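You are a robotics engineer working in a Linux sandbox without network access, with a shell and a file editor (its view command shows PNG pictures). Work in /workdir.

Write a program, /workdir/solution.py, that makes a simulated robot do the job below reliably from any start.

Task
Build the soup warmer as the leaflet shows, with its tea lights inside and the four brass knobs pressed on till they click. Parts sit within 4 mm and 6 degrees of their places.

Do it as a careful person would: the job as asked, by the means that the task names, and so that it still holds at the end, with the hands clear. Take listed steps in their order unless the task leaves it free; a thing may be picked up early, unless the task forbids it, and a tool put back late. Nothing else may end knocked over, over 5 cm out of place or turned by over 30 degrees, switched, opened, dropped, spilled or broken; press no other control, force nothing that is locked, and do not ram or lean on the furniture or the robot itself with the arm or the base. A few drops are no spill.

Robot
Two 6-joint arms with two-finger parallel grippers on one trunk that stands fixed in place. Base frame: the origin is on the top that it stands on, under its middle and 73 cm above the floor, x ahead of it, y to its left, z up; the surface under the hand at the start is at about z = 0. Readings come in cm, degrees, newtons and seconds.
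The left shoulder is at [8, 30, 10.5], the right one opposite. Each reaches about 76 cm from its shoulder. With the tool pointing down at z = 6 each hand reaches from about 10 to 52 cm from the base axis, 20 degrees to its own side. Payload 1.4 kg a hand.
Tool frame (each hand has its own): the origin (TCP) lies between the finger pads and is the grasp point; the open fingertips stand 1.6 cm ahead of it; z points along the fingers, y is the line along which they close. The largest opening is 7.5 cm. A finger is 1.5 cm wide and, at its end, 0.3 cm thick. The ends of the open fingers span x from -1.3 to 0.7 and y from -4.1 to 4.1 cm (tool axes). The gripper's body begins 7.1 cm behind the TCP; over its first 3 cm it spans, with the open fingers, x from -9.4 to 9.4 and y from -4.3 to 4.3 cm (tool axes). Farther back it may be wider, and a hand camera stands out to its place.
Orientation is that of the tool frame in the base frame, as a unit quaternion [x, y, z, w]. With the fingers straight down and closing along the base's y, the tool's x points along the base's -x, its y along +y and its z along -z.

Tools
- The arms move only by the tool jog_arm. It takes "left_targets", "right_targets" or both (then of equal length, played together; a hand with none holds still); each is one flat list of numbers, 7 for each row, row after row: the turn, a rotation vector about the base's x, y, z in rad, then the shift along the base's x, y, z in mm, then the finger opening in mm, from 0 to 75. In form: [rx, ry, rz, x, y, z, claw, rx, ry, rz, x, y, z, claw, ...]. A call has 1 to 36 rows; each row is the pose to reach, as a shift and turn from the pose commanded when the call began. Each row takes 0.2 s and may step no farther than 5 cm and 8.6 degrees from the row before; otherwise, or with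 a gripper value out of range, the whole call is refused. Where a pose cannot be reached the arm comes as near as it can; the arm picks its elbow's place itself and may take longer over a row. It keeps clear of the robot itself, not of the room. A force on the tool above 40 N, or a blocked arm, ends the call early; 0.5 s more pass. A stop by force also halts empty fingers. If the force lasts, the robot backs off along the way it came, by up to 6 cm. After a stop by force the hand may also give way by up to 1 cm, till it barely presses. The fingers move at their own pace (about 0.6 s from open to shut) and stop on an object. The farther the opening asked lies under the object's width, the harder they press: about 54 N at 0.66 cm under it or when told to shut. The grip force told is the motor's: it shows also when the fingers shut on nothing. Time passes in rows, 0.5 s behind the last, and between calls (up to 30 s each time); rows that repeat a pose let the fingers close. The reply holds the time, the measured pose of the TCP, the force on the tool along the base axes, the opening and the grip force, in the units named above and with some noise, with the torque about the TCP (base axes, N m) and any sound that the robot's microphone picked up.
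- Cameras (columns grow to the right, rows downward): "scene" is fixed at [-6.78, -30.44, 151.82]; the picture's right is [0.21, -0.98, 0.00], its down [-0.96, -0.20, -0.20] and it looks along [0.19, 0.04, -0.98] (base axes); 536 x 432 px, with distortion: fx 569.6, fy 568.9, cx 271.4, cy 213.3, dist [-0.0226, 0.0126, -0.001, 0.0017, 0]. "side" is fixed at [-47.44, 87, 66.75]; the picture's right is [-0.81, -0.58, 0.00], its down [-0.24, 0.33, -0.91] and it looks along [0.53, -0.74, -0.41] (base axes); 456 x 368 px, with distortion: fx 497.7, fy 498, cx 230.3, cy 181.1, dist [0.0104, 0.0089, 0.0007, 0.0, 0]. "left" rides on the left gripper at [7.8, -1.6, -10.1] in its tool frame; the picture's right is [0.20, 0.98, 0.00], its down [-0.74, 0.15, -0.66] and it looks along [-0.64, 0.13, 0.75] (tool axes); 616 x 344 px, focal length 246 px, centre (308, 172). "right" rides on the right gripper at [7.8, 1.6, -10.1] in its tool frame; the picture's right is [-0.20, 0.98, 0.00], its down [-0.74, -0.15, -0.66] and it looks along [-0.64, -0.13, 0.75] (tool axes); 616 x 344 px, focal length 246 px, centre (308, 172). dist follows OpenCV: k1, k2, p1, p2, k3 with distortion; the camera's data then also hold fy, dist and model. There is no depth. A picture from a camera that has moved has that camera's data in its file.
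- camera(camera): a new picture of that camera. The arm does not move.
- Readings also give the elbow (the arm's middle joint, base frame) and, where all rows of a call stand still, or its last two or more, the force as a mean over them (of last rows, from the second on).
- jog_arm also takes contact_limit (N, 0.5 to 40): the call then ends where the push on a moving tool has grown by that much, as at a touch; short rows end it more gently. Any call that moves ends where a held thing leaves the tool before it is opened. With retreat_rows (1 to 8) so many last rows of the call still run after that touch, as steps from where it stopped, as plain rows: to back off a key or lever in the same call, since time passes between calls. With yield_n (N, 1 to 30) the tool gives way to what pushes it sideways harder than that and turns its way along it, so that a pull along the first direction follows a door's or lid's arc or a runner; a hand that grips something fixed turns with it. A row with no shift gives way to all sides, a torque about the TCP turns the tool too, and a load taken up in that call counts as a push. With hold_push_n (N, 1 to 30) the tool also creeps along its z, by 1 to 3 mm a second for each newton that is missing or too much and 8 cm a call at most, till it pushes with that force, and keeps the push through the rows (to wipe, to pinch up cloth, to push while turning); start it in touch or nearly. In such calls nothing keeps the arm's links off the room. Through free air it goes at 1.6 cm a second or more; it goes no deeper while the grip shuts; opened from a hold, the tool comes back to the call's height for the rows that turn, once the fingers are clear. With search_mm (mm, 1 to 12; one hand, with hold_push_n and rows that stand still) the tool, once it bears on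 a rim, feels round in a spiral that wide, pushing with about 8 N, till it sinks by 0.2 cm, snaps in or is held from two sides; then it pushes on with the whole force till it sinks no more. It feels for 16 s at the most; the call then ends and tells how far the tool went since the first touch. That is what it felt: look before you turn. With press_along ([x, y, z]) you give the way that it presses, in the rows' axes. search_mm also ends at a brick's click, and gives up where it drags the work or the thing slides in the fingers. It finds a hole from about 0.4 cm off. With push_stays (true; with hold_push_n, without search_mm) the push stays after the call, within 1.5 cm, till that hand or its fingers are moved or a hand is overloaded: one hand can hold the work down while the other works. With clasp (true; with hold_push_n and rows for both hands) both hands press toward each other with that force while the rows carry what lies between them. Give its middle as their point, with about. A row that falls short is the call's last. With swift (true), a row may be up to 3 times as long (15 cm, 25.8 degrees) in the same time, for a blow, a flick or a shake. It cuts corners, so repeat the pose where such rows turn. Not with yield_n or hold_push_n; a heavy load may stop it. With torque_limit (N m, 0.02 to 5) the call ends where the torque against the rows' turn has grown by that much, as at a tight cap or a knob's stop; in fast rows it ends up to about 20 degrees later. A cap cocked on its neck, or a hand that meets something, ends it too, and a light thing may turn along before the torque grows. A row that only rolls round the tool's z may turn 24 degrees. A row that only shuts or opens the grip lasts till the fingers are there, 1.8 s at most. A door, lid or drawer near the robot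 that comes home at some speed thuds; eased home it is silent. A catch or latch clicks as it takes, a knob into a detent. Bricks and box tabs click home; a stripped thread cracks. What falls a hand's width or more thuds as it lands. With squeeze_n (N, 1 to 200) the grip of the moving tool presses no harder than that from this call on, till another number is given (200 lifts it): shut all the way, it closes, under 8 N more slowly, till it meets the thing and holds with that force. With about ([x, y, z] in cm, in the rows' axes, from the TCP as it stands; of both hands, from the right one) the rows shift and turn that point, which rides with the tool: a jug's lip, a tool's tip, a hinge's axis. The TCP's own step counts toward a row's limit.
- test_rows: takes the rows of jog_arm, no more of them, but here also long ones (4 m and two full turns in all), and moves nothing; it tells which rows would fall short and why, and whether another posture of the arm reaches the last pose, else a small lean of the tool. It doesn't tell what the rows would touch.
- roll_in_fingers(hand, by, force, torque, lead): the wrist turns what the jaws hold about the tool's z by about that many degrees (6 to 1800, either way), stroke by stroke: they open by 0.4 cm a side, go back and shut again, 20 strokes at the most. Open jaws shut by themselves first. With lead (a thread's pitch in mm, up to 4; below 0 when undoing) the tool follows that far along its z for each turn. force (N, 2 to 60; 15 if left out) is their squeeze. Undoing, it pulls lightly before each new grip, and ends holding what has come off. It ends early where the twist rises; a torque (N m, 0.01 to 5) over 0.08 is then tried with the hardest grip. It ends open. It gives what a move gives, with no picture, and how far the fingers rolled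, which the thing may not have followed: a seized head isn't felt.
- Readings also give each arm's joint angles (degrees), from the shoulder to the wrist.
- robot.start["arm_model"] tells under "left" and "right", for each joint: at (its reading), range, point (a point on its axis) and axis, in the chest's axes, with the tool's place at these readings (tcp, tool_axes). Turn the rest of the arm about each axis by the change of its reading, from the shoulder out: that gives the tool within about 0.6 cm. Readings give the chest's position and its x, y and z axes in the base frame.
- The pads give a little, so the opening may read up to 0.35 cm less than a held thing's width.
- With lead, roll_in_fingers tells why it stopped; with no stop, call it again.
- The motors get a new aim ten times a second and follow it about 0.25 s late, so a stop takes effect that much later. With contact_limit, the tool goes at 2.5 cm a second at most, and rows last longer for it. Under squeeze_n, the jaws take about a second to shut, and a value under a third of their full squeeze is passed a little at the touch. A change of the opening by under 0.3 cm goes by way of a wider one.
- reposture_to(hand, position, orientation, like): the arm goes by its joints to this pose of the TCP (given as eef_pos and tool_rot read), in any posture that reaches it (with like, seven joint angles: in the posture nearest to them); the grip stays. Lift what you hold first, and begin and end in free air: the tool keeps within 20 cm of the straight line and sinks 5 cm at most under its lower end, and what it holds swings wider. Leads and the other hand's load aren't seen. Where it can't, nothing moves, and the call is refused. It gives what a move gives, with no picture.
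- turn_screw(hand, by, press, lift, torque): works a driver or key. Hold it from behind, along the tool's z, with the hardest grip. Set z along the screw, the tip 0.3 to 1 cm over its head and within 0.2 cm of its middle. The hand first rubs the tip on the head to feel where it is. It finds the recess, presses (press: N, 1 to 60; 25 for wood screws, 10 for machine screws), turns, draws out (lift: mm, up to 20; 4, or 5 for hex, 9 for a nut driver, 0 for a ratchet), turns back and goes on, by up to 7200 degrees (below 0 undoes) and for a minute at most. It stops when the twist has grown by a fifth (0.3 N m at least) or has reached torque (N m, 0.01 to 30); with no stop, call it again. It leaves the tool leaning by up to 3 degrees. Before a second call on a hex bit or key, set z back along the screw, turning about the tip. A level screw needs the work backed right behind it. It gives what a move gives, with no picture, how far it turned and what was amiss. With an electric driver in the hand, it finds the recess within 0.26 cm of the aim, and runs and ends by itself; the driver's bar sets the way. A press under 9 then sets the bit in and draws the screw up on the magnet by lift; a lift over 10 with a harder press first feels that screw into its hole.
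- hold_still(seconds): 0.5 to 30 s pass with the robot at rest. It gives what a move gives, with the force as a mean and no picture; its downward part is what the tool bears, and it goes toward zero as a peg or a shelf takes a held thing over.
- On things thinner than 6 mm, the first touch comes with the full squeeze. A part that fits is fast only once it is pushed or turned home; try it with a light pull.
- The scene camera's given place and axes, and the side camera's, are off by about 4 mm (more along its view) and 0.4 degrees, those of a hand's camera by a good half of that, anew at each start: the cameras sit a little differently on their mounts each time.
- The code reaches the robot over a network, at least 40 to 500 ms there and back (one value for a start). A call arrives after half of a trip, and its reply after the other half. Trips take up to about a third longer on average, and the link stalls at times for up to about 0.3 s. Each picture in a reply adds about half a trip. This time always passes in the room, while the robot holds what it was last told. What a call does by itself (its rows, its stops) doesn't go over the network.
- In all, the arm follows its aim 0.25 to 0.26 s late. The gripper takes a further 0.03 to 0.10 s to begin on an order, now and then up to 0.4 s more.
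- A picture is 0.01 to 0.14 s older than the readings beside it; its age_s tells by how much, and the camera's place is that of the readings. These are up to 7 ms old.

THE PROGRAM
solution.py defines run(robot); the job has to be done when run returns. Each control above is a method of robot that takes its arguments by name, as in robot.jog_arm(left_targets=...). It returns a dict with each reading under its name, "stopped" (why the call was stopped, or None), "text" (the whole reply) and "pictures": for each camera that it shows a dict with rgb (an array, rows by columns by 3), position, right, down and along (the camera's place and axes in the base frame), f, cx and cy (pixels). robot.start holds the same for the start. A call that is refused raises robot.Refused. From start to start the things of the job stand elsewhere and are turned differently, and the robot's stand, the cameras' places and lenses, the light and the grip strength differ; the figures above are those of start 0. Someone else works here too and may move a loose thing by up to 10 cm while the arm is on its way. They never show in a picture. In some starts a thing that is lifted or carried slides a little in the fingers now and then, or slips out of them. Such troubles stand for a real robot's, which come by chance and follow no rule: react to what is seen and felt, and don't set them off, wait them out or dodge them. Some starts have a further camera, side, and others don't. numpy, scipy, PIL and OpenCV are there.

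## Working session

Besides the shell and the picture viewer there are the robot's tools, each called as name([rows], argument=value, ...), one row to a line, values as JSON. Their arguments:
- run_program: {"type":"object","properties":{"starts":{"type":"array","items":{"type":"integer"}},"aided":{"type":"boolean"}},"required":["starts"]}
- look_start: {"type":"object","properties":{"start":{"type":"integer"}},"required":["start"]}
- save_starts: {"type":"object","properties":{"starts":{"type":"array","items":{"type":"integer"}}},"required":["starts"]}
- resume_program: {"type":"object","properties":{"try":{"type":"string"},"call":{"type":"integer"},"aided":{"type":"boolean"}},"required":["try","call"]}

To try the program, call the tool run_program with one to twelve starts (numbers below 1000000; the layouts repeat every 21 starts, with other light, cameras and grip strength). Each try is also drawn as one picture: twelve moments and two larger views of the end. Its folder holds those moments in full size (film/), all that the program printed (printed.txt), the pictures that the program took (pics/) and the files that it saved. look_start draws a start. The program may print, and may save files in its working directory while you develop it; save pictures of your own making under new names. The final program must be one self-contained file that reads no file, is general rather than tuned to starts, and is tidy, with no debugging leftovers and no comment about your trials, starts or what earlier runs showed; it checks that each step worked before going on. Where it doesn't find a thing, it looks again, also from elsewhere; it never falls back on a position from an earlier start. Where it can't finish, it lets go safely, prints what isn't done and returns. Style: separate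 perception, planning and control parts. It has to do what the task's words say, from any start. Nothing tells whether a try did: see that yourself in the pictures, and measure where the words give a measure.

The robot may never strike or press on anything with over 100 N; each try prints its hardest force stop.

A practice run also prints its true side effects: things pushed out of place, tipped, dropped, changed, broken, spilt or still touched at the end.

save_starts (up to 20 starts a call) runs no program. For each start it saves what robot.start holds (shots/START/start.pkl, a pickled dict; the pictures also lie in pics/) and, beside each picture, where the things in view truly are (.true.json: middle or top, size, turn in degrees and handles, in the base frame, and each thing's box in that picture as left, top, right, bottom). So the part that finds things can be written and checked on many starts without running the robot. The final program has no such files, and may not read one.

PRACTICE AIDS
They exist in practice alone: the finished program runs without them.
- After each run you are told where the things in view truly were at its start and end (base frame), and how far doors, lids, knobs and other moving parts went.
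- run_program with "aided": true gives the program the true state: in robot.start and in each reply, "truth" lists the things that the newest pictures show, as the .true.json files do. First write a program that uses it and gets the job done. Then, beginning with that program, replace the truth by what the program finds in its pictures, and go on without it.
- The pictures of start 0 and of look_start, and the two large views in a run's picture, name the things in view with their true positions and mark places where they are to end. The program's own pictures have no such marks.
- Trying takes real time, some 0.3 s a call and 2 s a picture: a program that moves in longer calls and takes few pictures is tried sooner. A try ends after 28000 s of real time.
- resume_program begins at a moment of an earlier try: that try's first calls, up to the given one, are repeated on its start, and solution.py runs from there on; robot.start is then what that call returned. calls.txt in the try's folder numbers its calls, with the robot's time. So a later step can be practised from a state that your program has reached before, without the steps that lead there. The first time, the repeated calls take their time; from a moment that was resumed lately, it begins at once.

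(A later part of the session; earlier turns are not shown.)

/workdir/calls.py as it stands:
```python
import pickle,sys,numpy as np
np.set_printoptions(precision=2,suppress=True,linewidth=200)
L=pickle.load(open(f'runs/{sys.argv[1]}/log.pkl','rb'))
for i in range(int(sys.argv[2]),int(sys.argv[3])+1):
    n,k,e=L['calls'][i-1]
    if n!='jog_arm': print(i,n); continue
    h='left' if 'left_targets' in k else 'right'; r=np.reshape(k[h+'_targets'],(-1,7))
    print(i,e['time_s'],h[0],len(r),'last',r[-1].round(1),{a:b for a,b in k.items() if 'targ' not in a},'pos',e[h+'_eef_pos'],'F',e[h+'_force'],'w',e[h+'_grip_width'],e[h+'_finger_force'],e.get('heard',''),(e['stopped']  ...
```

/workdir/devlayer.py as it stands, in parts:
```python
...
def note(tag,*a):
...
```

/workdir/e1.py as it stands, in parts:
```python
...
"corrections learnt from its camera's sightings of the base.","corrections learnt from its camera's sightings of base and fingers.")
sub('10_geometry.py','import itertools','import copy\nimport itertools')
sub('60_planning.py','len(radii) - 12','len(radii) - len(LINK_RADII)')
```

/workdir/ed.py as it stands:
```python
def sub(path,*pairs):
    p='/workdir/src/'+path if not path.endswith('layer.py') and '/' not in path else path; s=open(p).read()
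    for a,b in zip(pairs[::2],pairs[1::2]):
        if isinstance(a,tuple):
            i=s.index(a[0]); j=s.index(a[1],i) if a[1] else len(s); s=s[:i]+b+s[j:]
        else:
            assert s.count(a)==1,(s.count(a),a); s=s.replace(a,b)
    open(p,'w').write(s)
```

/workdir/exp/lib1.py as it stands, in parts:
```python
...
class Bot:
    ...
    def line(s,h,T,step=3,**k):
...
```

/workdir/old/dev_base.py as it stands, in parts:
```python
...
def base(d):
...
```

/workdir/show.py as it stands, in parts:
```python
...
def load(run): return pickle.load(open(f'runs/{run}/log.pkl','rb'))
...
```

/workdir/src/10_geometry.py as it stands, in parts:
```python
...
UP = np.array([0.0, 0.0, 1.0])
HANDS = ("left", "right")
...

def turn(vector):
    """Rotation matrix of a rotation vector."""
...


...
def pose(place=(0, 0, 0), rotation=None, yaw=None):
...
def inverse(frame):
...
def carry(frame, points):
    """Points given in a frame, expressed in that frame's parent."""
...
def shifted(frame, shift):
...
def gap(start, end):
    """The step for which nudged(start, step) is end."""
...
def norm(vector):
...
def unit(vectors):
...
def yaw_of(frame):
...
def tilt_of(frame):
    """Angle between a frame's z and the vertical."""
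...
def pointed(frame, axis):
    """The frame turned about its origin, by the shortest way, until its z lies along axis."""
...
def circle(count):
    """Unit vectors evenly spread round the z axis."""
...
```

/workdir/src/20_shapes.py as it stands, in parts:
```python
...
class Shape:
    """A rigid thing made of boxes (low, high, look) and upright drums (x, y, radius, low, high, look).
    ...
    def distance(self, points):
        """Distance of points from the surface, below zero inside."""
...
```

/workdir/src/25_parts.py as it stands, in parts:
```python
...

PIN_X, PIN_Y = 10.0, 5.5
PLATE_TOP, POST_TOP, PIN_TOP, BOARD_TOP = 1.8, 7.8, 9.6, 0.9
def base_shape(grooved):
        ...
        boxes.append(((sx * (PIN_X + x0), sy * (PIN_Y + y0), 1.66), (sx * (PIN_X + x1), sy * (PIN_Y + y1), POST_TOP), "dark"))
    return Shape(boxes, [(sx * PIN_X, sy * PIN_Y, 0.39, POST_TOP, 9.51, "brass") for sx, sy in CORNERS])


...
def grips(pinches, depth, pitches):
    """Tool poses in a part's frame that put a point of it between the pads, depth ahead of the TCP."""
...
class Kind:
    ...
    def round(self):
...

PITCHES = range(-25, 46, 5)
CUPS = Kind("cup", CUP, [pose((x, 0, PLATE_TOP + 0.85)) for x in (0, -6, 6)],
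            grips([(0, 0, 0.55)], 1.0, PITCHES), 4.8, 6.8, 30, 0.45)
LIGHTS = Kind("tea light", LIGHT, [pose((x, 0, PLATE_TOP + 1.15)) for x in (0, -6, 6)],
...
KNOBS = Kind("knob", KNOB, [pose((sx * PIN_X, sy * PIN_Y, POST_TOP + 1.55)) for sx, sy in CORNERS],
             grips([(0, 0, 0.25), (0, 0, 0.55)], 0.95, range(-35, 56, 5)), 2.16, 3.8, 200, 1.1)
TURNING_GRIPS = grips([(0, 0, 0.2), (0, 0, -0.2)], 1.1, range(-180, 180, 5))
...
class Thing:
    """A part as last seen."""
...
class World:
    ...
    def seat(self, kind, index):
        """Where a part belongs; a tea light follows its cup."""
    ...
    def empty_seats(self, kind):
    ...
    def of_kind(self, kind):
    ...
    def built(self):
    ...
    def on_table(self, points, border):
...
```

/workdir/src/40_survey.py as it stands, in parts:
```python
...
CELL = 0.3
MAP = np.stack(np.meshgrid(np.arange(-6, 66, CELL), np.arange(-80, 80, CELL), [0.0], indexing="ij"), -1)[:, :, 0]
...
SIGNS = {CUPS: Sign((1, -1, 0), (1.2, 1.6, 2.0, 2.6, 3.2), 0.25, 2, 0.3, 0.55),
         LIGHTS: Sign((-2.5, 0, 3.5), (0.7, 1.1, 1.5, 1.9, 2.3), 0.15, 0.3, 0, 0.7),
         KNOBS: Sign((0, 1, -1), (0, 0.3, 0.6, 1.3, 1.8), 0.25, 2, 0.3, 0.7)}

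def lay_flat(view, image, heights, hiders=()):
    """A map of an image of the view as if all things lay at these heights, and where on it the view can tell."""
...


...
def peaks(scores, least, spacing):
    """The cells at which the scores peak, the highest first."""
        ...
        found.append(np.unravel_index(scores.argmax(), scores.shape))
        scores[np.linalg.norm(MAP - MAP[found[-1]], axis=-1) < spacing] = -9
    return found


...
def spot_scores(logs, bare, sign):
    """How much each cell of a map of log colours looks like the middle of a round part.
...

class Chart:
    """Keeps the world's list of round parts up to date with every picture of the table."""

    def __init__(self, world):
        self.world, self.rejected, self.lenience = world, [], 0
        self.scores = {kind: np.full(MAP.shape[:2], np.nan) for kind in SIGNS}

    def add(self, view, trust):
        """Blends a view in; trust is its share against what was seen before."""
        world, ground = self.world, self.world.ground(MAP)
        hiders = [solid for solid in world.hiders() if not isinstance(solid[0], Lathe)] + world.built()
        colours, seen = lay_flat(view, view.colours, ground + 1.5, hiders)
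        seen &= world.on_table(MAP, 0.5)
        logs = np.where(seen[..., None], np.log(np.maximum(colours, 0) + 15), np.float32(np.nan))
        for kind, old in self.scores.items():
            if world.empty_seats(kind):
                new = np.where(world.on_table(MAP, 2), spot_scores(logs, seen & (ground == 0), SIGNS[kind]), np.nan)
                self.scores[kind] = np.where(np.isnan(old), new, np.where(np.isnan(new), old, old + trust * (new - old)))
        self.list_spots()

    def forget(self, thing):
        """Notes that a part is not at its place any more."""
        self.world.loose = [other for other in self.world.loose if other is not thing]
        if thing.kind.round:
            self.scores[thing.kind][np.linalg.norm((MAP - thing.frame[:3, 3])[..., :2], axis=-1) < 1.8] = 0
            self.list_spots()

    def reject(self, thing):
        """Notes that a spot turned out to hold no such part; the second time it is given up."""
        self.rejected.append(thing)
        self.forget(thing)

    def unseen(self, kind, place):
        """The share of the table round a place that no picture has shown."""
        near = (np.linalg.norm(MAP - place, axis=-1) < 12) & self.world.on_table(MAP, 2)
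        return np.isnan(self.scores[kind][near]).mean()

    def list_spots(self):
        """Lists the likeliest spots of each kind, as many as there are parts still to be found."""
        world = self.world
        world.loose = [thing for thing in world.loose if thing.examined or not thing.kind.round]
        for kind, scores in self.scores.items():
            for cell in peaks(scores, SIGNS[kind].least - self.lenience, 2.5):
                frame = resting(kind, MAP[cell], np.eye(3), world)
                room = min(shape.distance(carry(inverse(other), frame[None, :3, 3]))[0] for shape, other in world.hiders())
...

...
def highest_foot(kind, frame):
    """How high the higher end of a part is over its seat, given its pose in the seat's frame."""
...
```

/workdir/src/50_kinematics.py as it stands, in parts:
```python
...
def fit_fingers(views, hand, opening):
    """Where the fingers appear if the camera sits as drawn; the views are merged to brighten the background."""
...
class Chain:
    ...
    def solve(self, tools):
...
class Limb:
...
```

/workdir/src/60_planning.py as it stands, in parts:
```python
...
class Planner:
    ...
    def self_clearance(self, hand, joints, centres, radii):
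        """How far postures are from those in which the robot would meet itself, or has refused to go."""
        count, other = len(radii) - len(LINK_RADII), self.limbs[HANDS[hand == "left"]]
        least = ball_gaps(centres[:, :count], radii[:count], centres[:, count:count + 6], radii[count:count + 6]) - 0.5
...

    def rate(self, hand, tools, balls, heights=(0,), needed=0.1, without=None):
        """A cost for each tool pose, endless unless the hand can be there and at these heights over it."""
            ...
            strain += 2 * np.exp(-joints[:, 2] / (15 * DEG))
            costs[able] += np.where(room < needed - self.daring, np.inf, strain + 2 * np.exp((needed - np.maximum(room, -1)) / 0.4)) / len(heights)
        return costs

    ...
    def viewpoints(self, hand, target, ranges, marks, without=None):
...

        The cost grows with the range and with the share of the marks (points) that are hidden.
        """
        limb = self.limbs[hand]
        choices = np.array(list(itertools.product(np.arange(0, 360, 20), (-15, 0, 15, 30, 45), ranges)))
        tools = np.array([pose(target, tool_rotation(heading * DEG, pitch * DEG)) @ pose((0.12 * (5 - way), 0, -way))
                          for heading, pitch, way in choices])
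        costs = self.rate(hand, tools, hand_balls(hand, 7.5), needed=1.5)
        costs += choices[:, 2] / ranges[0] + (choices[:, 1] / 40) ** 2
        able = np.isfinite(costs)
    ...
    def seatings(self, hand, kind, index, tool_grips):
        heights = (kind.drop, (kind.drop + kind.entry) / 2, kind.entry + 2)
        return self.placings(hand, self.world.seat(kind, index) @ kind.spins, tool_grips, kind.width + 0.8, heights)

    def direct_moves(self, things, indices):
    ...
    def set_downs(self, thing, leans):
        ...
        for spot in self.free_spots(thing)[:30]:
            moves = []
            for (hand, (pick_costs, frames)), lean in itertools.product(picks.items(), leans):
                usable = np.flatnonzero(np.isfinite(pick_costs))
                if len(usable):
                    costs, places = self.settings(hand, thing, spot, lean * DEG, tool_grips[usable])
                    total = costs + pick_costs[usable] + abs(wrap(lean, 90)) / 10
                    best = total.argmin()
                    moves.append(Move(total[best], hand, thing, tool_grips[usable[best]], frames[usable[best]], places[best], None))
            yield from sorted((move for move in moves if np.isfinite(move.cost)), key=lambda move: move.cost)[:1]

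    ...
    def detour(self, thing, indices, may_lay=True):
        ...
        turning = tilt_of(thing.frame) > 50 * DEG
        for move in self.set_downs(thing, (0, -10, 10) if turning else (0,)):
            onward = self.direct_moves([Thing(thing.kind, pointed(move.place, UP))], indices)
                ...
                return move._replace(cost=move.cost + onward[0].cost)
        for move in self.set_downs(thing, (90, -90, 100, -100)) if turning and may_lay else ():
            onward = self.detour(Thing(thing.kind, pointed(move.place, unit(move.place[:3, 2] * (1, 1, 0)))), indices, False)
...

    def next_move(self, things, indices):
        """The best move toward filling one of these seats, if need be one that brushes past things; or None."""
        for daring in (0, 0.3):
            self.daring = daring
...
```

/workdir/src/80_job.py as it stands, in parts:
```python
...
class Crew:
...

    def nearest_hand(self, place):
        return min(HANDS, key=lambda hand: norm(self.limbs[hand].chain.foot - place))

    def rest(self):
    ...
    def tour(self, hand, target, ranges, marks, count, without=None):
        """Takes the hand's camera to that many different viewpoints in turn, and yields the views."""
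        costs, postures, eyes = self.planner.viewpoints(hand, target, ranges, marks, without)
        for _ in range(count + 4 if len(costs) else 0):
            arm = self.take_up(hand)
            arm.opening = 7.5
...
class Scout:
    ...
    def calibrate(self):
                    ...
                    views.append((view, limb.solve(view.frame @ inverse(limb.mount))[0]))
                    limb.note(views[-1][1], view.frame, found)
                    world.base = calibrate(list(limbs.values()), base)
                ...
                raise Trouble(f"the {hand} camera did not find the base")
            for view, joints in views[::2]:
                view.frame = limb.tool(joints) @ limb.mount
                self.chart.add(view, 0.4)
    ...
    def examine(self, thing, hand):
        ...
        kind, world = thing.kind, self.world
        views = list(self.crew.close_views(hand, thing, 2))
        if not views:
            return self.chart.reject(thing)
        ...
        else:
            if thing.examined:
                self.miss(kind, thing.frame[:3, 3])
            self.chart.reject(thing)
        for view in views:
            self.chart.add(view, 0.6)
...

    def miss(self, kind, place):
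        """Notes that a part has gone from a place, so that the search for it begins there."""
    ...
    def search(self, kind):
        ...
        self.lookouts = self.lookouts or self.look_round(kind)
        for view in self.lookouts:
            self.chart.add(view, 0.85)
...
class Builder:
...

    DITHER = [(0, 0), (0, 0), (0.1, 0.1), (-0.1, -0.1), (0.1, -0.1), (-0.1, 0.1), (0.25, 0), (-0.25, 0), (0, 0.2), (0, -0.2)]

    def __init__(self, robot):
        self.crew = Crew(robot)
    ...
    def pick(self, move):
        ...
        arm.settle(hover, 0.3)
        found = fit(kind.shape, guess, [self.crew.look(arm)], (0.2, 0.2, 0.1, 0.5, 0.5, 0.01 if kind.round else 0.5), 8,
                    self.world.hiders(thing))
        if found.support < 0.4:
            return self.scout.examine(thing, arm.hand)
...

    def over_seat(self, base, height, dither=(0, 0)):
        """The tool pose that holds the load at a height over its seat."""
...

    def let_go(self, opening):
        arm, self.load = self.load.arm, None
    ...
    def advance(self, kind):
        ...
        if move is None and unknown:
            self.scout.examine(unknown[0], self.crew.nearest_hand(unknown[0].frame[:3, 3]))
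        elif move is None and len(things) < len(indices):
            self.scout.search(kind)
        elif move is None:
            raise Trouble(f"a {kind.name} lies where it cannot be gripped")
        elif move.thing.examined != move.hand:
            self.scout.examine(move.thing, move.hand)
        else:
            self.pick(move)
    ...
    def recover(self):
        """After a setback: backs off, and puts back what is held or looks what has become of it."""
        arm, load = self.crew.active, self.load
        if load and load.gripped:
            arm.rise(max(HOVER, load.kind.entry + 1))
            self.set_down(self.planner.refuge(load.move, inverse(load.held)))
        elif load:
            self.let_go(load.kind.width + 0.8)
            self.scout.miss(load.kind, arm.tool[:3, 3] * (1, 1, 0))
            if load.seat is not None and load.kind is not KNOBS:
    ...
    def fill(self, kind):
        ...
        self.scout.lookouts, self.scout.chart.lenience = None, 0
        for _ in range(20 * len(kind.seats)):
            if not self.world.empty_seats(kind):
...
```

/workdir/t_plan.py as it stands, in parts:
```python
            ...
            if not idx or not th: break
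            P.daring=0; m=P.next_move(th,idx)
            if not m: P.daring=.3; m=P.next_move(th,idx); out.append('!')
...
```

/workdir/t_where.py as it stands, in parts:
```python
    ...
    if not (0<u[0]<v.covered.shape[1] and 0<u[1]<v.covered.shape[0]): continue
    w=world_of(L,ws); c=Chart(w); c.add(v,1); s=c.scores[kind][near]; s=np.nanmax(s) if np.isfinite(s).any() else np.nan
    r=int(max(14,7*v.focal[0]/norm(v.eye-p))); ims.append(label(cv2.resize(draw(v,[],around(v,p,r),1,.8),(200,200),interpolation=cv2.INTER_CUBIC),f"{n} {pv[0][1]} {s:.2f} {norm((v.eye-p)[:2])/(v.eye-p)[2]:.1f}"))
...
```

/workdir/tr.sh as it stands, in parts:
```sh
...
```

```bash
cd /workdir; cat > e2.py <<'E'
from ed import sub
sub('25_parts.py',
'''    return Shape(boxes, [(sx * PIN_X, sy * PIN_Y, 0.39, POST_TOP, 9.51, "brass") for sx, sy in CORNERS])
''','''    pins = [(sx * PIN_X, sy * PIN_Y, 0.39, POST_TOP, 9.51, "brass") for sx, sy in CORNERS]
    return Shape(boxes, pins if grooved else pins + [(x, 0, 2.9, 1.66, 2.25, "") for x in CUP_XS])
''',
'PIN_X, PIN_Y = 10.0, 5.5','PIN_X, PIN_Y, CUP_XS = 10.0, 5.5, (0, -6, 6)',
'PITCHES = range(-25, 46, 5)','PITCHES, ANY_PITCHES = range(-25, 46, 5), range(-60, 61, 5)',
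'''for x in (0, -6, 6)],
            grips([(0, 0, 0.55)], 1.0, PITCHES)''','''for x in CUP_XS],
            grips([(0, 0, 0.55)], 1.0, ANY_PITCHES)''',
'''for x in (0, -6, 6)],
              grips([(0, 0, 0.5)], 1.1, PITCHES)''','''for x in CUP_XS],
              grips([(0, 0, 0.5)], 1.1, ANY_PITCHES)''',
'0.95, range(-35, 56, 5))','0.95, ANY_PITCHES)')
sub('60_planning.py',
'needed=0.1, without=None):','wanted=0.1, without=None):',
'''            costs[able] += np.where(room < needed - self.daring, np.inf, strain + 2 * np.exp((needed - np.maximum(room, -1)) / 0.4)) / len(heights)
''','''            strain += 2 * np.exp((wanted - np.maximum(room, -1)) / 0.4)
            costs[able] += np.where(room < wanted / 2 - self.daring, np.inf, strain) / len(heights)
''',
"The cost grows with the range and with the share of the marks (points) that are hidden.","The first of the ranges is the best. The cost grows with the share of the marks (points) that are hidden.",
'(-15, 0, 15, 30, 45), ranges','range(-45, 46, 15), ranges',
'needed=1.5)','wanted=1.3)',
'costs += choices[:, 2] / ranges[0] + (choices[:, 1] / 40) ** 2','costs += 1.4 * abs(np.log(choices[:, 2] / ranges[0])) + ((choices[:, 1] - 3) / 40) ** 2',
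'''        return self.placings(hand, self.world.seat(kind, index) @ kind.spins, tool_grips, kind.width + 0.8, heights)
''','''        costs, places = self.placings(hand, self.world.seat(kind, index) @ kind.spins, tool_grips, kind.width + 0.8, heights)
        return costs + 25 * (1 + tool_grips[:, 2, 2]) ** 2, places
''',
('        for move in self.set_downs(thing, (0, -10, 10)','        for move in self.set_downs(thing, (90, -90'),
'''        moves = []
        for move in itertools.islice(self.set_downs(thing, (0, -10, 10) if turning else (0,)), 8):
            for onward in self.direct_moves([Thing(thing.kind, pointed(move.place, UP))], indices)[:1]:
                moves.append(move._replace(cost=move.cost + onward.cost))
            if moves and moves[-1].cost < move.cost + 3:
                break
        if moves:
            return min(moves, key=lambda move: move.cost)
''')
E
python3 e2.py; export OMP_NUM_THREADS=1; python3 t_why.py | grep -v right; sed -i 's/P.daring=0; m=P.next_move(th,idx)/m=P.next_move(th,idx); out+=["!"]*(P.daring>0)/; /if not m: P.daring=.3/d' t_plan.py; (python3 t_plan.py 0 11 > /tmp/p1 &  python3 t_plan.py 11 21 > /tmp/p2; wait; cat /tmp/p1 /tmp/p2)
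```

```text
[16.82 34.33  1.14] [-0.28 -0.02  0.96] [[-148.  173.]
 [ -88.  118.]
 [   2.  175.]
 [ -88.   88.]
 [   2.  178.]
 [-118.  118.]]
left margin 11 self -0.04 all -0.11 [-28.  17. 127.  67.  84.  -6.] grip 2
left margin 10 self 0.22 all -0.17 [-17.  21. 126.  69.  90.  -6.] grip 1
left margin 11 self -0.15 all -0.18 [ -7.  19. 127.  68.  96.  -7.] grip 1
left margin 11 self 0.03 all -0.38 [-38.  18. 127.  68.  79.  -4.] grip 2
left margin 12 self -0.39 all -0.39 [-18.  15. 128.  67.  90.  -7.] grip 2
wide
left margin 11 self -0.04 all -0.11 [-28.  17. 127.  67.  84.  -6.] grip 2
left margin 10 self 0.22 all -0.17 [-17.  21. 126.  69.  90.  -6.] grip 1
left margin 11 self -0.15 all -0.18 [ -7.  19. 127.  68.  96.  -7.] grip 1
left margin 11 self 0.03 all -0.38 [-38.  18. 127.  68.  79.  -4.] grip 2
left margin 12 self -0.39 all -0.39 [-18.  15. 128.  67.  90.  -7.] grip 2
left margin 12 self 0.61 all 0.54 [-122.    5.  134.   66.   85.   10.] grip 7
left margin 10 self 1.04 all 0.49 [-122.   10.  131.   68.   84.    9.] grip 6
left margin 8 self 1.56 all 0.45 [-123.   15.  129.   70.   83.    8.] grip 5
left margin 6 self 2.03 all 0.41 [-124.   21.  126.   73.   83.    7.] grip 4
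left margin 14 self 0.27 all 0.27 [-121.   -1.  136.   64.   85.   11.] grip 8
0 15 | r-0 r5 r20/2.4 | r10 r-0 l20/2.8 | r-0/3.7 r5/4.1 | r10/2.4 r10/2.5 | r25 | r10 r10 r-30/3.5 r5>5(18,-6,T90)/4.9 l45>-35(12,-9,T10)/4.3 r10 50s
1 15 | l5 l5 l-15/2.9 | l-0 l-0 l5 | l20/4.2 l30/5.4 | l15/2.4 l30/3.4 | l10 | r-13 l-0 r35/2.9 r40>-40(24,-9,T100)/7.3 r-30>50(21,9,T10)/3.9 l10 37s
2 15 | l-0 l5 l10 | l5 r5 l5 | r10/3.8 r15/4.3 | r10/2.6 r35/4.6 | l10 | l5 r10 l10 r-11 37s
3 15 | l-0 l5 l-0 | l-0 l5 l10 | l15/3.9 l25/4.5 | l15/2.4 l25/3.1 | l10 | l10 r20 r5>5(21,9,T0) l10 r50>50(21,9,T0)/3.7 l15 32s
4 15 | r-0 l10 l-0>-0(15,6,T0) r5 | l10 r17 l-2/2.4 | r5/3.6 r10/3.9 | r10/2.5 r15/2.7 | l25 | r5 r-8 r18/2.4 r-40>50(15,-6,T90)/7.0 l50>-30(15,3,T10)/4.2 l15 41s
5 15 | r5 r-0 r20/2.4 | r-0 r-0 r25/3.0 | r5/3.4 r10/3.6 | r10/2.7 r10/3.1 | r25 | r5 r10 r15 r-20/2.9 27s
6 15 | l10 l10 l15 | r24 l10 l10/2.4 | r5/3.5 r5/3.6 | r10/2.5 r10/2.8 | l15 | r5 r10 r10 r-10 36s
7 15 | r5 l10 r-0 | r-0 l10 l-11>10(18,6,T0)/2.6 r5 | r5/3.6 r5/3.7 | r10/2.3 r10/2.5 | r30 | r10 r10 r-5/2.8 ! X(34,-26,T90) 38s
8 15 | r5 r5 l5 | l5 l15/2.5 l20/2.8 | r5/3.6 r15/4.0 | r10/2.6 r20/3.0 | l20 | r-2 r-10 r-37/6.4 r-40>50(15,-3,T90)/8.7 l45/5.8 54s
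9 15 | l5 r5 l5 | l5 l20/2.3 l-20>-15(15,-6,T0)/4.5 r5 | r5/3.8 r15/4.2 | r10/2.5 r30/3.9 | l15 | l10 r5 r-15 r-40>50(15,-3,T90)/7.8 l50/5.1 54s
10 15 | l-0 l-0 l-0 | l5 l20/2.7 l-5/2.7 | l20/4.2 r25/4.6 | l15/2.5 l30/3.3 | l10 | l5 l10 l10 l10 36s
11 15 | l-4 r-0 l10 | l5 l10 l20>-10(12,9,T0)/2.7 r10 | r5/3.6 r10/3.8 | r10/2.6 r20/3.0 | l15 | r5 r10 r10 ! r-35>-35(12,-9,T0)/4.2 l15 49s
12 15 | l-0 l15 l-5 | l-0 l-0 l-0 | l20/4.3 r25/4.4 | l15/2.5 l30/3.4 | l10 | l5 l10 l10 l15 43s
13 15 | r-0 r5 r10 | r-0 r15/2.4 l-14>15(18,-9,T0)/2.7 r5 | r5/3.6 r10/3.9 | r10/2.4 r15/2.5 | r25 | r10 r10 r25 r7 32s
14 15 | l-0 l5 l6/2.6 | l-0 l5 l-0 | l15/4.2 l25/5.1 | l15/2.4 l25/3.0 | l10 | l5 l10 r35/3.2 r15>-0(12,9,T90)/6.1 l-30>50(18,9,T10)/4.6 l10 38s
15 15 | l-0 l-0 l15 | l-0 l5 l5 | r10/3.7 r20/4.5 | r15/2.7 l25/2.9 | l10 | r10 r15 l34 r29>-5(15,3,T0) l10 38s
16 15 | l-0 l-0 l-0 | l-0 l-0 l6/2.7 | l20/4.0 r25/4.3 | l15/2.4 r20/3.1 | l5 | l5 l10 l10 l10 31s
17 15 | r5 r10 l10 | r5 l10 l-5>-5(18,-6,T0)/2.7 r5 | r5/3.6 r10/3.9 | r10/2.5 r20/3.1 | l25 | r5 r10 r25 r45>-35(18,-6,T100)/10.9 r38>-45(24,-30,T10)/6.8 r20 44s
18 15 | l-0 l-0 l-20>-20(12,-9,T0)/3.2 l10 | l-0 l-0 l5 | l20/3.9 l30/4.7 | l15/2.8 r20/2.8 | l5 | l10 l5 l5 r25 35s
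19 15 | r5 l5 l10 | l5 l10 l10 | r10/3.8 r15/4.0 | r10/2.7 l35/5.1 | l15 | r10 r10 r25 r30/2.7 36s
20 15 | r-0 r5 l20/2.7 | r10 r10/2.3 r20/2.8 | r5/3.6 r10/3.7 | r10/2.4 r10/2.6 | r25 | r5 r10 r10 r-15>-0(15,-3,T90)/5.9 r50>-30(15,-3,T10)/4.5 r10 39s
```

```bash
cd /workdir; export OMP_NUM_THREADS=1; cat > t_x.py <<'E'
exec(open('t_why.py').read())
L=load('016_start7'); w,P=planner_at(L,610); t=[t for t in w.of_kind(KNOBS) if tilt_of(t.frame)>1][0]; print(t.frame[:3,3],t.frame[:3,2],w.base[:3,3],yaw_of(w.base)/DEG)
why(P,'right',t,TURNING_GRIPS)
for d in (0,.3,.7):
    P.daring=d; t0=time.time(); m=P.best_move([t],w.empty_seats(KNOBS)); print(d,m and (m.cost,m.index,m.place[:3,3],tilt_of(m.place)/DEG,(m.pick@m.grip)[:3,2]),time.time()-t0)
E
python3 t_x.py
```

```text
[ 34.02 -26.62   1.08] [ 0.09 -0.99  0.05] [ 28.51 -14.05   0.  ] 98.37885385204406
right margin 26 self 15.92 all 0.62 [ -0.   8. 120.  52.  93.  82.] grip 54
right margin 27 self 15.91 all 0.61 [ -3.   9. 120.  52.  88.  79.] grip 53
right margin 26 self 15.9 all 0.6 [  1.   8. 120.  52.  93.  83.] grip 126
right margin 27 self 15.91 all 0.59 [ -2.   9. 120.  52.  88.  80.] grip 125
right margin 27 self 15.92 all 0.55 [ -6.  10. 119.  52.  84.  76.] grip 52
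0 (np.float64(3.8037340789281053), None, array([18.  ,  6.  ,  2.04]), 10.000000000000012, array([-0.04,  0.45, -0.89])) 6.1807615756988525
0.3 (np.float64(3.8037340789281053), None, array([18.  ,  6.  ,  2.04]), 10.000000000000012, array([-0.04,  0.45, -0.89])) 7.220373153686523
0.7 (np.float64(3.8037340789281053), None, array([18.  ,  6.  ,  2.04]), 10.000000000000012, array([-0.04,  0.45, -0.89])) 6.057955503463745
```

```bash
cd /workdir; cat > e3.py <<'E'
from ed import sub
sub('60_planning.py','for daring in (0, 0.3):','for daring in (0, 0.3, 0.7):',
'''    def next_move(self''','''    @staticmethod
    def next_aim(misses, entry):
        """The offset from a seat at which a part most likely goes in, given where it stuck and along which sight lines.

        A part that seemed higher than the entry on which it stood was misjudged along the sight line.
        """
        grid = np.mgrid[-12:13, -12:13].reshape(2, -1).T * 0.04
        bias = np.mean([ray[:2] * ray[2] / (ray[2] ** 2 + 0.15) * np.clip(place[2] - entry, -0.3, 0.3) for place, ray in misses], 0)
        belief = np.exp(-((grid - bias) ** 2).sum(1) / (2 * 0.15 ** 2))
        for place, _ in misses:
            belief *= 1 - 0.8 * np.exp(-((grid - place[:2]) ** 2).sum(1) / 0.14 ** 2)
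        return grid[belief.argmax()]

    def next_move(self''')
sub('40_survey.py',
('class Chart:','    def list_spots'),
'''class Chart:
    """Keeps the world's list of round parts up to date with every picture of the table.

    For each kind it holds the blend of all views' scores and the best score of a close view. Its
    urge says how much each cell is in need of a close view.
    """

    def __init__(self, world):
        self.world, self.rejected, self.lenience = world, [], 0
        self.blends, self.bests = ({kind: np.full(MAP.shape[:2], np.nan) for kind in SIGNS} for _ in range(2))
        self.urge = np.ones(MAP.shape[:2])

    def add(self, view, trust):
        """Blends a view in; trust is its share against what was seen before."""
        world, ground = self.world, self.world.ground(MAP)
        hiders = [solid for solid in world.hiders() if not isinstance(solid[0], Lathe)] + world.built()
        colours, seen = lay_flat(view, view.colours, ground + 1.5, hiders)
        seen &= world.on_table(MAP, 0.5)
        close = (map_distances(view.eye) < 1.2 * view.eye[2]) & (view.eye[2] < 45)
        self.urge *= np.where(cv2.blur(np.float32(seen), (13, 13)) < 0.6, 1, np.where(close, 0.1, 0.85))
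        logs = np.where(seen[..., None], np.log(np.maximum(colours, 0) + 15), np.float32(np.nan))
        for kind, old in self.blends.items():
            if world.empty_seats(kind):
                new = np.where(world.on_table(MAP, 2), spot_scores(logs, seen & (ground == 0), SIGNS[kind]), np.nan)
                self.blends[kind] = np.where(np.isnan(old), new, np.where(np.isnan(new), old, old + trust * (new - old)))
                self.bests[kind] = np.fmax(self.bests[kind], np.where(close, new, np.nan))
        self.list_spots()

    def forget(self, thing):
        """Notes that a part is not at its place any more."""
        self.world.loose = [other for other in self.world.loose if other is not thing]
        if thing.kind.round:
            distances = map_distances(thing.frame[:3, 3])
            self.blends[thing.kind][distances < 1.8] = self.bests[thing.kind][distances < 2.5] = 0
            self.list_spots()

    def reject(self, thing):
        """Notes that a spot turned out to hold no such part; the second time it is given up."""
        self.rejected.append(thing)
        self.forget(thing)

    def miss(self, place):
        """Notes that a part has gone from a place, so that the search for it begins there."""
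        self.urge += 5 * np.exp(-(map_distances(place) / 13) ** 2)

    def blind_spot(self, near):
        """The place that is most in need of a close view, counting those near a point for more."""
        need = self.urge * self.world.on_table(MAP, 2) * np.exp(-map_distances(near) / 60)
        for shape, frame in self.world.hiders():
            under = map_distances(frame[:3, 3]) < shape.radius
            need[under] *= shape.distance(carry(inverse(frame), MAP[under] + UP * 1.5)) > 0.8
        place = MAP.reshape(-1, 3)[cv2.GaussianBlur(need, (0, 0), 4 / CELL).argmax()]
        self.urge[map_distances(place) < 7] *= 0.3
        return place

''',
'''        for kind, scores in self.scores.items():
            for cell in peaks(scores, SIGNS[kind].least - self.lenience, 2.5):
''','''        for kind, sign in SIGNS.items():
            for cell in peaks(np.fmax(self.blends[kind], 0.85 * self.bests[kind]), sign.least - self.lenience, 2.5):
''',
'''def lay_flat(''','''def map_distances(place):
    return np.hypot(MAP[..., 0] - place[0], MAP[..., 1] - place[1])


def lay_flat(''',
'scores[np.linalg.norm(MAP - MAP[found[-1]], axis=-1) < spacing] = -9','scores[map_distances(MAP[found[-1]]) < spacing] = -9')
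sub('80_job.py',
'''        costs, postures, eyes = self.planner.viewpoints(hand, target, ranges, marks, without)
''','''        costs, postures, eyes = self.planner.viewpoints(hand, target, ranges, marks, without)
        costs += self.planner.random.uniform(0, 0.3, len(costs))
''',
'''    def nearest_hand(self, place):
        return min(HANDS, key=lambda hand: norm(self.limbs[hand].chain.foot - place))
''','''    def hands_by_distance(self, place):
        return sorted(HANDS, key=lambda hand: norm(self.limbs[hand].chain.foot - place))
''',
'''limb.note(views[-1][1], view.frame, found)''','''limb.note_base(views[-1][1], view.frame, found)''',
'''            for view, joints in views[::2]:
''','''            fingers = fit_fingers([view for view, _ in views], hand, self.crew.arms[hand].width)
            if fingers.support > 0.6:
                limb.note_fingers(fingers)
                world.base = calibrate(list(limbs.values()), base)
            for view, joints in views[::2]:
''',
'''        views = list(self.crew.close_views(hand, thing, 2))
''','''        views = list(self.crew.close_views(hand, thing, 2)) or list(self.crew.close_views(other_hand(hand), thing, 2))
''',
'''            if thing.examined:
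                self.miss(kind, thing.frame[:3, 3])
            self.chart.reject(thing)
''','''            if thing.examined or not self.lookouts:
                self.miss(thing.frame[:3, 3])
            self.chart.reject(thing)
''',
('    def miss(self, kind, place)','        for view in self.lookouts'),
'''    def miss(self, place):
        self.chart.miss(place)
        self.lookouts = None

    def look_round(self):
        """Yields views of the table: from above, then from the hands where they are needed most."""
        crew = self.crew
        crew.rest()
        yield crew.overview()
        target = np.zeros(3)
        for _ in range(20):
            target = self.chart.blind_spot(target)
            tours = (crew.tour(hand, target, (20, 14, 9), target + circle(6) * 4 + UP, 1) for hand in crew.hands_by_distance(target))
            yield from itertools.islice(itertools.chain.from_iterable(tours), 1)

    def search(self, kind):
        """Looks round until something of this kind shows up; after a round in vain, fainter signs count."""
        self.lookouts = self.lookouts or self.look_round()
''',
'''    DITHER = [(0, 0), (0, 0), (0.1, 0.1), (-0.1, -0.1), (0.1, -0.1), (-0.1, 0.1), (0.25, 0), (-0.25, 0), (0, 0.2), (0, -0.2)]

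''','',
'''(0.2, 0.2, 0.1, 0.5, 0.5, 0.01 if kind.round else 0.5), 8,
                    self.world.hiders(thing))
        if found.support < 0.4:''','''(0.3, 0.3, 0.1, 0.5, 0.5, 0.01 if kind.round else 0.5), 12,
                    self.world.hiders(thing))
        if found.support < 0.4 and found.count > 12:''',
('    def over_seat','    def let_go'),
'''    def over_seat(self, base, height, offset=(0, 0)):
        """The tool pose that holds the load at a height over its seat."""
        return base @ self.load.seat @ pose((*offset, height)) @ inverse(self.load.held)

    def line_up(self, offset):
        """Steers the load by sight to just over its seat; gives the base's pose as last seen."""
        arm, height, base = self.load.arm, self.load.kind.entry + 0.4, self.sight_load()[0]
        for _ in range(3):
            aim = self.over_seat(base, height, offset)
            arm.settle(aim, 0.1)
            base, part = self.sight_load()
            note("over", gap(shifted(self.load.seat, UP * height), part))
            if norm(gap(aim, self.over_seat(base, height, offset))[:3]) < 0.15:
                break
        arm.settle(self.over_seat(base, height - 0.1, offset))
        return base

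    def lower(self, base, offset):
        """Lowers the load into its seat stage by stage; gives its pose in the seat's frame if it sticks, else None."""
        arm, kind = self.load.arm, self.load.kind
        for height in sorted({max(kind.entry - depth, kind.drop - 0.15) for depth in (0.7, 2.2, 9)}, reverse=True):
            aim = self.over_seat(base, height, offset)
            arm.glide(aim, 0.3 if height > kind.entry - 1 else 0.7)
            if arm.step_to(aim)[2] < -0.2:
                arm.glide(aim, 0.3)
            if arm.clicked and kind is KNOBS:
                break
            base, part = self.sight_load()
            part, offset = inverse(self.load.seat) @ part, (0, 0)
            note("in", gap(pose(), part), round(height, 2), round(highest_foot(kind, part), 2))
            if highest_foot(kind, part) > min(max(height, 0) + 0.6, kind.entry - 0.2):
                return part
        return None

    def click_on(self):
        """Presses a knob down on its pin; tells whether it clicked."""
        arm = self.load.arm
        for force in (20, 28):
            if not arm.clicked:
                arm.press(force)
                arm.press(2)
        return arm.clicked

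    def insert(self):
        """Tries the load in its seat, learning from each miss; tells whether it went home."""
        load, misses, offset = self.load, [], np.zeros(2)
        arm, kind = load.arm, load.kind
        for _ in range(6):
            stuck = self.lower(self.line_up(offset), offset)
            if stuck is None and (kind is not KNOBS or self.click_on()):
                return True
            if stuck is not None:
                eye = (stuck @ inverse(load.held) @ arm.limb.mount)[:3, 3]
                misses.append((stuck[:3, 3], unit(stuck[:3, 3] - eye)))
                drift = np.clip(stuck[:2, 3] - offset, -0.2, 0.2)
                offset = Planner.next_aim(misses, kind.entry) - drift / 2
            arm.settle(self.over_seat(self.world.base, kind.entry + 0.8), 0.3)
        return False

    def seat(self, index):
        load, world = self.load, self.world
        arm, kind = load.arm, load.kind
        self.planner.daring = 0.5
        costs, places = self.planner.seatings(arm.hand, kind, index, inverse(load.held)[None])
        if not np.isfinite(costs[0]):
            raise Trouble(f"a {kind.name} cannot be seated as it is held")
        goal = places[0] @ inverse(load.held)
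        hover = shifted(goal, UP * (kind.entry + 2))
        self.crew.travel(arm, arm.limb.solve(hover)[0], load.balls, arm.limb.solve(goal))
        load.seat, arm.clicked = inverse(world.base) @ places[0], False
        arm.settle(hover, 0.3)
        if not self.insert():
            self.planner.barred[arm.hand].append(arm.joints)
            raise Trouble(f"a {kind.name} does not go into its seat")
        self.let_go(kind.width + 0.8)
        self.scout.confirm(kind, index, load.seat, arm.hand)

''',
'self.crew.nearest_hand(unknown[0].frame[:3, 3]))','self.crew.hands_by_distance(unknown[0].frame[:3, 3])[0])',
'''        elif move is None:
            raise Trouble(f"a {kind.name} lies''','''        elif move is None:
            self.planner.barred = {hand: [] for hand in HANDS}
            for thing in things:
                self.scout.examine(thing, self.crew.hands_by_distance(thing.frame[:3, 3])[0])
            raise Trouble(f"a {kind.name} lies''',
'''        arm, load = self.crew.active, self.load
        if load and load.gripped:''','''        arm, load = self.crew.active, self.load
        if arm and "blocked" in str(arm.reading["stopped"]):
            self.planner.barred[arm.hand].append(arm.joints)
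        if load and load.gripped:''',
'self.scout.miss(load.kind, arm.tool[:3, 3] * (1, 1, 0))','self.scout.miss(arm.tool[:3, 3])',
'range(20 * len(kind.seats))','range(30 * len(kind.seats))')
sub('10_geometry.py','''def turn(vector):''','''def other_hand(hand):
    return HANDS[hand == "left"]


def turn(vector):''')
sub('60_planning.py','self.limbs[HANDS[hand == "left"]]','self.limbs[other_hand(hand)]')
E
python3 e3.py; sed -i 's/c.scores\[kind\]/c.blends[kind]/' t_where.py; grep -n "stopped" /dev/null; python3 -c "
import pickle; d=pickle.load(open('/workdir/shots/0/start.pkl','rb')); print(list(d), d.get('stopped','nokey'))"; ./tr.sh 016_start5; ls runs/016_start5/pics; ./tr.sh 016_start4 0 1200 150 | grep -B12 -A3 TROUBLE | grep -v '?' | head -50;  ./tr.sh 016_start13 440 500 150 | head -20
```

```text
['stopped', 'text', 'time_s', 'left_eef_pos', 'left_tool_rot', 'left_force', 'left_ft_torque', 'left_grip_width', 'left_finger_force', 'left_joint angles', 'left_elbow', 'right_eef_pos', 'right_tool_rot', 'right_force', 'right_ft_torque', 'right_grip_width', 'right_finger_force', 'right_joint angles', 'right_elbow', 'chest position', 'chest axes', 'pictures', 'arm_model'] None
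[0] survey
[15] TROUBLE the base, the grate or the tiles were not found
[15] base [32.68 -22.16 -0. ] 5.8 truth [32.6, -21.6, 4.8] y6.0 T0 [0, 0]
000_left.json
000_left.png
000_right.json
000_right.png
000_scene.json
000_scene.png
000_side.json
000_side.png
001_scene.json
001_scene.png
007_scene.json
007_scene.png
011_scene.json
011_scene.png
015_scene.json
015_scene.png
019_scene.json
019_scene.png
[87] -> truth [33.1, -10.1, 2.7] y-96.0 T0 SEATED
[87] examine cup[24.9 30.4 1.8]T0 left
[96] -> truth [25.1, 29.4, 1.8] y42.0 T0 cup[24.9 29.7 1.8]T0l-0.00 cup[12.6 18.4 0.8]T0
[96] pick left cup[24.9 29.7 1.8]T0l c1.6 ->2 [32.8 -3.6 2.6]T0 pitch10
[107] seat 2
[121] . in [-0.1 -0.1 0.2 -0.3 0. 0.1] -0.15 0.02
[123] confirm cup 2 left
[124] -> truth [33.0, -4.0, 2.7] y-18.0 T0 SEATED
[124] examine cup[12.6 18.4 0.8]T0 right
[136] -> truth [12.5, 18.0, 0.9] y-144.0 T0 cup[12.2 18.5 0.9]T0r+0.20
[136] pick right cup[12.2 18.5 0.9]T0r c2.2 ->1 [32.9 -15.6 2.6]T0 pitch30
[137] TROUBLE the right arm cannot get to a place
[137] pick right cup[12.2 18.5 0.9]T0r c2.9 ->1 [32.9 -15.6 2.6]T0 pitch30
[138] TROUBLE the right arm cannot get to a place
[138] examine cup[12.2 18.5 0.9]T0r left
[149] -> truth [12.5, 18.0, 0.9] y-144.0 T0 cup[12.4 18.2 0.9]T0l-0.11
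--
[398] . in [-0.9 0. 58.2 -0.7 -0.5 -0.4] 5.3 5.91
[410] . in [2.1 0.8 57.6 -0.5 -0.4 -0.1] 5.3 5.83
[431] . in [-2.2 -2.1 57.5 -0.5 0.1 -0.2] 5.3 5.77
[434] . in [2.9 0.2 46.4 -1.9 1.9 1.3] 3.8 4.98
[459] . in [1.2 -2.8 64.1 -1. 0.2 -0.6] 5.3 6.45
[468] . in [4.3 0.2 59.1 -1.7 0.8 1.5] 5.3 6.05
[487] . in [3.3 -1.2 63.8 -1.1 -0.6 -0.3] 5.3 6.48
[502] . in [-1.5 -2.2 65.9 -1.1 -1. -0.5] 5.3 6.76
[524] . in [-0. 17.2 38.8 7. -2. -2.8] 5.3 4.21
[526] . in [1. 17.6 40. 4.6 0.1 -0.2] 3.8 4.04
[529] . in [-20.8 13.4 12.1 4.5 -5.1 -1.5] -0.15 2.07
[551] . in [-0.3 -3.8 62.2 -1.4 0.4 1. ] 5.3 6.29
[555] TROUBLE a long tile does not go into its seat
[555] -> truth [38.8, -11.2, 10.6] y89.0 T16 NOT
[555] recover
[556] set_down
[442] . in [-1.2 0.4 55.2 0.5 0.4 0.1] 5.3 5.58
[444] . in [-1.9 0.8 35.9 0.4 0.5 0.1] 3.8 3.68
[447] . in [-1.3 0.8 7.7 -0.7 -0.1 -0.1] -0.15 0.79
[457] . in [-0.3 0.7 52.7 0.6 0.2 -0. ] 5.3 5.3
[459] . in [-0.8 1. 38.9 0.4 0.6 -0.1] 3.8 3.99
[462] . in [-0.3 0.5 7.1 -0.9 -0.3 -0. ] -0.15 0.76
 REACH 470 joint 4 at its end (1 is at the shoulder
[472] TROUBLE a pose is out of reach
[472] -> truth [41.4, -22.8, 10.6] y80.0 T5 NOT
[472] recover
[472] set_down
[483] examine long tile[43.4 -51.6 3.8]T0r right
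[489] -> truth [44.2, -50.2, 3.7] y-91.0 T2 long tile[43.5 -51.2 3.8]T2r-0.22
[489] pick right long tile[43.5 -51.2 3.8]T2r c3.9 ->0 [40.2 -22.7 4.6]T0 pitch10
[499] seat 0
```

```bash
cd /workdir; export OMP_NUM_THREADS=1; ./tr.sh 016_start4 350 435 150 | grep -v '?' | head -30; python3 t_in.py 016_start4 368 432 | cut -c1-125; python3 calls.py 016_start4 376 400 | cut -c1-135
```

```text
[353] -> truth [44.2, -40.5, 3.7] y-90.0 T0 long tile[44.3 -40.3 3.7]T0r-0.09
[353] pick right long tile[44.3 -40.3 3.7]T0r c3.6 ->0 [38.5 -9.7 4.6]T0 pitch5
[365] seat 0
[380] . in [15.5 1.1 55.7 -3.8 -1.9 0.6] 5.3 5.9
[398] . in [-0.9 0. 58.2 -0.7 -0.5 -0.4] 5.3 5.91
[410] . in [2.1 0.8 57.6 -0.5 -0.4 -0.1] 5.3 5.83
[431] . in [-2.2 -2.1 57.5 -0.5 0.1 -0.2] 5.3 5.77
[434] . in [2.9 0.2 46.4 -1.9 1.9 1.3] 3.8 4.98
370 f 168 est [-0.5 -4.2 75.4] true [ 0. -4. 72.] T 5 ray [ 0.1  0.7 -0.7] held [-3.31  0.09  2.13] 0.87 65 B 0.89 97
373 f 171 est [-0.4 -5.5 76.8] true [ 0. -5. 74.] T 5 ray [ 0.1  0.7 -0.7] held [-3.27  0.09  2.13] 0.86 63 B 0.88 97
380 f 174 est [-1.2 15.4 55.7] true [ 1. -1. 56.] T 13 ray [ 0.1  0.8 -0.6] held [-4.41  0.19  3.04] 0.83 60 B 0.81 99
385 f 177 est [-5.3 -1.6 64.4] true [ -3. -18.  64.] T 18 ray [ 0.   0.7 -0.7] held [-4.46  0.25  3.05] 0.90 60 B 0.59 151
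388 f 180 est [-0.8  0.1 65.7] true [  1. -16.  64.] T 16 ray [ 0.1  0.8 -0.6] held [-4.48  0.28  3.05] 0.92 54 B 0.62 128
391 f 183 est [ 1.2  0.8 64.4] true [  3. -16.  63.] T 16 ray [ 0.1  0.8 -0.6] held [-4.51  0.29  3.05] 0.91 56 B 0.72 123
392 f 186 est [ 1.1  1.1 64.2] true [  3. -16.  63.] T 16 ray [ 0.1  0.8 -0.6] held [-4.52  0.29  3.06] 0.92 55 B 0.72 124
398 f 189 est [-0.1 -0.9 58.2] true [  2. -18.  57.] T 16 ray [ 0.1  0.8 -0.6] held [-4.52  0.3   3.06] 0.92 49 B 0.64 129
401 f 192 est [ 2.3  0.9 65.1] true [  5. -17.  64.] T 16 ray [ 0.   0.8 -0.6] held [-4.52  0.3   3.06] 0.91 56 B 0.70 124
404 f 195 est [-0.9 -1.4 64.5] true [  2. -19.  64.] T 17 ray [ 0.   0.8 -0.6] held [-4.51  0.3   3.06] 0.93 54 B 0.66 129
406 f 198 est [-1.  -0.6 63.8] true [  1. -18.  63.] T 16 ray [ 0.1  0.8 -0.6] held [-4.5   0.3   3.06] 0.93 53 B 0.64 129
410 f 201 est [-0.8  2.  57.6] true [  1. -15.  57.] T 16 ray [ 0.1  0.8 -0.6] held [-4.51  0.3   3.06] 0.93 53 B 0.64 128
413 f 204 est [ 1.4  1.7 68.1] true [  4. -15.  67.] T 16 ray [ 0.1  0.8 -0.6] held [-4.52  0.3   3.06] 0.92 58 B 0.69 124
416 f 207 est [ 2.3 -3.8 66.5] true [  4. -18.  64.] T 16 ray [ 0.   0.8 -0.6] held [-4.52  0.3   3.06] 0.92 55 B 0.66 126
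421 f 210 est [ 2.1  1.7 60.8] true [  4. -16.  60.] T 17 ray [ 0.   0.8 -0.6] held [-4.51  0.3   3.06] 0.92 55 B 0.70 124
426 f 213 est [-0.3 -0.1 66.1] true [  2. -17.  65.] T 16 ray [ 0.1  0.8 -0.6] held [-4.51  0.3   3.07] 0.90 53 B 0.67 125
431 f 216 est [ 2.  -2.2 57.5] true [  4. -20.  57.] T 16 ray [ 0.1  0.8 -0.6] held [-4.51  0.3   3.07] 0.90 49 B 0.70 125
376 606.7 r 1 last [  0.    0.    0.    0.4   2.3 -10.1   0. ] {} pos [38.41, -12.45, 13.88] F [-0.5, 3.1, 12.9] w 0.46 59.6  
377 607.7 r 1 last [-0.   0.  -0.  -0.2  1.9 -7.7  0. ] {} pos [38.39, -12.17, 13.19] F [-6.1, 1.6, 10.0] w 0.49 59.9  
378 609.7 r 6 last [ -0.    0.    0.    0.   -0.8 -10.8   0. ] {} pos [38.41, -12.11, 13.03] F [-1.0, 1.5, 15.7] w 0.45 59.9  
379 611.7 r 6 last [-0.   0.   0.  -0.2 -1.4 -9.2  0. ] {} pos [38.44, -12.08, 12.85] F [-3.1, 0.3, 17.9] w 0.45 59.8  
380 camera
381 613.8 r 4 last [ -0.    0.1  -0.    2.2 -15.3  14.3   0. ] {} pos [38.7, -12.29, 12.69] F [0.3, 5.0, 11.5] w 0.45 60.0  
382 615.4 r 4 last [ -0.   -0.   -0.   -0.4 -13.2  15.9   0. ] {} pos [39.17, -13.87, 12.59] F [1.7, 1.3, 1.5] w 0.45 60.2  
383 616.4 r 1 last [-0.  -0.  -0.  -5.1  2.6 16.9  0. ] {} pos [39.03, -14.06, 12.88] F [-4.1, -2.7, -4.9] w 0.45 60.5  
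384 617.3 r 1 last [ 0.  -0.   0.  -3.7  4.5 14.   0. ] {} pos [38.01, -13.76, 14.01] F [-0.1, -0.2, -2.6] w 0.45 59.9  
385 camera
386 618.8 r 1 last [ 0.  -0.  -0.   5.3  0.3 -1.7  0. ] {} pos [38.34, -13.68, 14.06] F [3.5, 2.5, 0.0] w 0.45 60.4  
387 619.8 r 1 last [-0.  -0.  -0.   2.  -0.5 -2.2  0. ] {} pos [38.56, -13.72, 14.0] F [1.5, 1.1, -0.3] w 0.45 59.8  
388 camera
389 621.3 r 1 last [-0.   0.   0.   1.3 -0.2 -2.1  0. ] {} pos [38.53, -13.72, 13.78] F [-5.6, -2.1, -3.8] w 0.45 60.2  
390 622.3 r 1 last [-0.  -0.  -0.   1.6 -0.2  0.1  0. ] {} pos [38.71, -13.82, 13.85] F [-4.6, -1.5, -3.1] w 0.45 60.2  
391 camera
392 camera
393 624.2 r 1 last [-0.   0.  -0.  -0.6 -0.8 -1.1  0. ] {} pos [38.76, -13.78, 13.75] F [-1.2, -0.3, -1.6] w 0.45 60.1  
394 625.2 r 1 last [-0.   0.  -0.  -1.1 -1.2 -0.1  0. ] {} pos [38.62, -13.99, 13.49] F [-2.3, -0.7, -3.0] w 0.45 59.8  
395 626.1 r 1 last [ 0.  -0.   0.   0.2  0.5  1.5  0. ] {} pos [38.67, -13.9, 13.66] F [-0.2, 0.4, -1.8] w 0.45 59.4  
396 628.1 r 6 last [ 0.  -0.   0.  -0.2  0.1 -9.2  0. ] {} pos [38.64, -13.88, 13.26] F [2.6, 2.4, 3.3] w 0.45 60.0  
397 629.7 r 4 last [-0.   0.   0.   0.1 -0.1 -5.2  0. ] {} pos [38.62, -13.93, 13.26] F [1.7, 1.4, 6.4] w 0.45 60.0  
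398 camera
399 631.3 r 1 last [-0.   0.   0.   1.1  0.9  9.9  0. ] {} pos [38.68, -13.97, 13.21] F [-3.6, -2.1, -4.2] w 0.45 60.0  
400 632.2 r 1 last [ 0.  -0.   0.   0.5  1.3 10.4  0. ] {} pos [38.87, -13.75, 14.04] F [-0.1, 1.2, -1.3] w 0.45 60.1  
```

```bash
cd /workdir; export OMP_NUM_THREADS=1; grep -E "^\[(36[0-9]|37[0-9]|380) " runs/016_start4/trace.txt | grep -E " f[0-9]" | cut -c1-130; python3 show.py 016_start4 164 168 174 177 r=0 s=1 c=2
```

```text
[365 590s]    f166 LONG_TILE sup 0.93 n65 d1.3 at [ 43.98 -40.31   7.  ] T1 moved [-0.2 -0.3  0.1  0.1  0.1  0.4]
[365 590s]    f167 LONG_TILE sup 0.92 n65 d4.4 at [ 43.97 -40.31   6.99] T1 moved [-0.3 -0.3  0.   0.2  0.1  0.4]
[370 601s]    f168 LONG_TILE sup 0.87 n65 d1.3 at [38.43 -9.92 12.17] T3 moved [-0.5 -1.8 -0.3 -2.3 -0.7  0. ]
[370 601s]    f169 LONG_TILE sup 0.91 n64 d4.5 at [38.46 -9.93 11.96] T4 moved [-0.2 -1.8 -2.4 -3.4 -0.6 -0.1]
[370 601s]    f170 BASE sup 0.89 n97 d1.0 at [32.99 -9.52  0.02] T0 moved [-0.1  1.1  0.2  0.  -0.1  0.5]
[373 603s]    f171 LONG_TILE sup 0.86 n63 d1.3 at [ 38.39 -10.01  12.29] T3 moved [-0.  -0.3 -0.  -0.7 -0.1 -0.1]
[373 603s]    f172 LONG_TILE sup 0.87 n64 d4.5 at [ 38.39 -10.02  12.27] T4 moved [ 0.  -0.5 -0.2 -1.  -0.1 -0.1]
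[373 603s]    f173 BASE sup 0.88 n97 d1.3 at [32.93 -9.48  0.01] T0 moved [-0.6  0.3  0.1  0.  -0.1  0. ]
[380 612s]    f174 LONG_TILE sup 0.61 n60 d1.4 at [38.39 -9.48 10.59] T3 moved [-1.1 -1.5 -0.8  1.5 -1.4  1.2]
[380 612s]    f175 LONG_TILE sup 0.83 n60 d5.1 at [38.4  -8.07  9.94] T4 moved [-0.9 12.7 -7.2  1.1 -3.1  0.6]
[380 612s]    f176 BASE sup 0.81 n99 d1.7 at [33.03 -9.63 -0.23] T0 moved [ 0.3 -1.1 -2.3  0.  -0.  -0. ]
```

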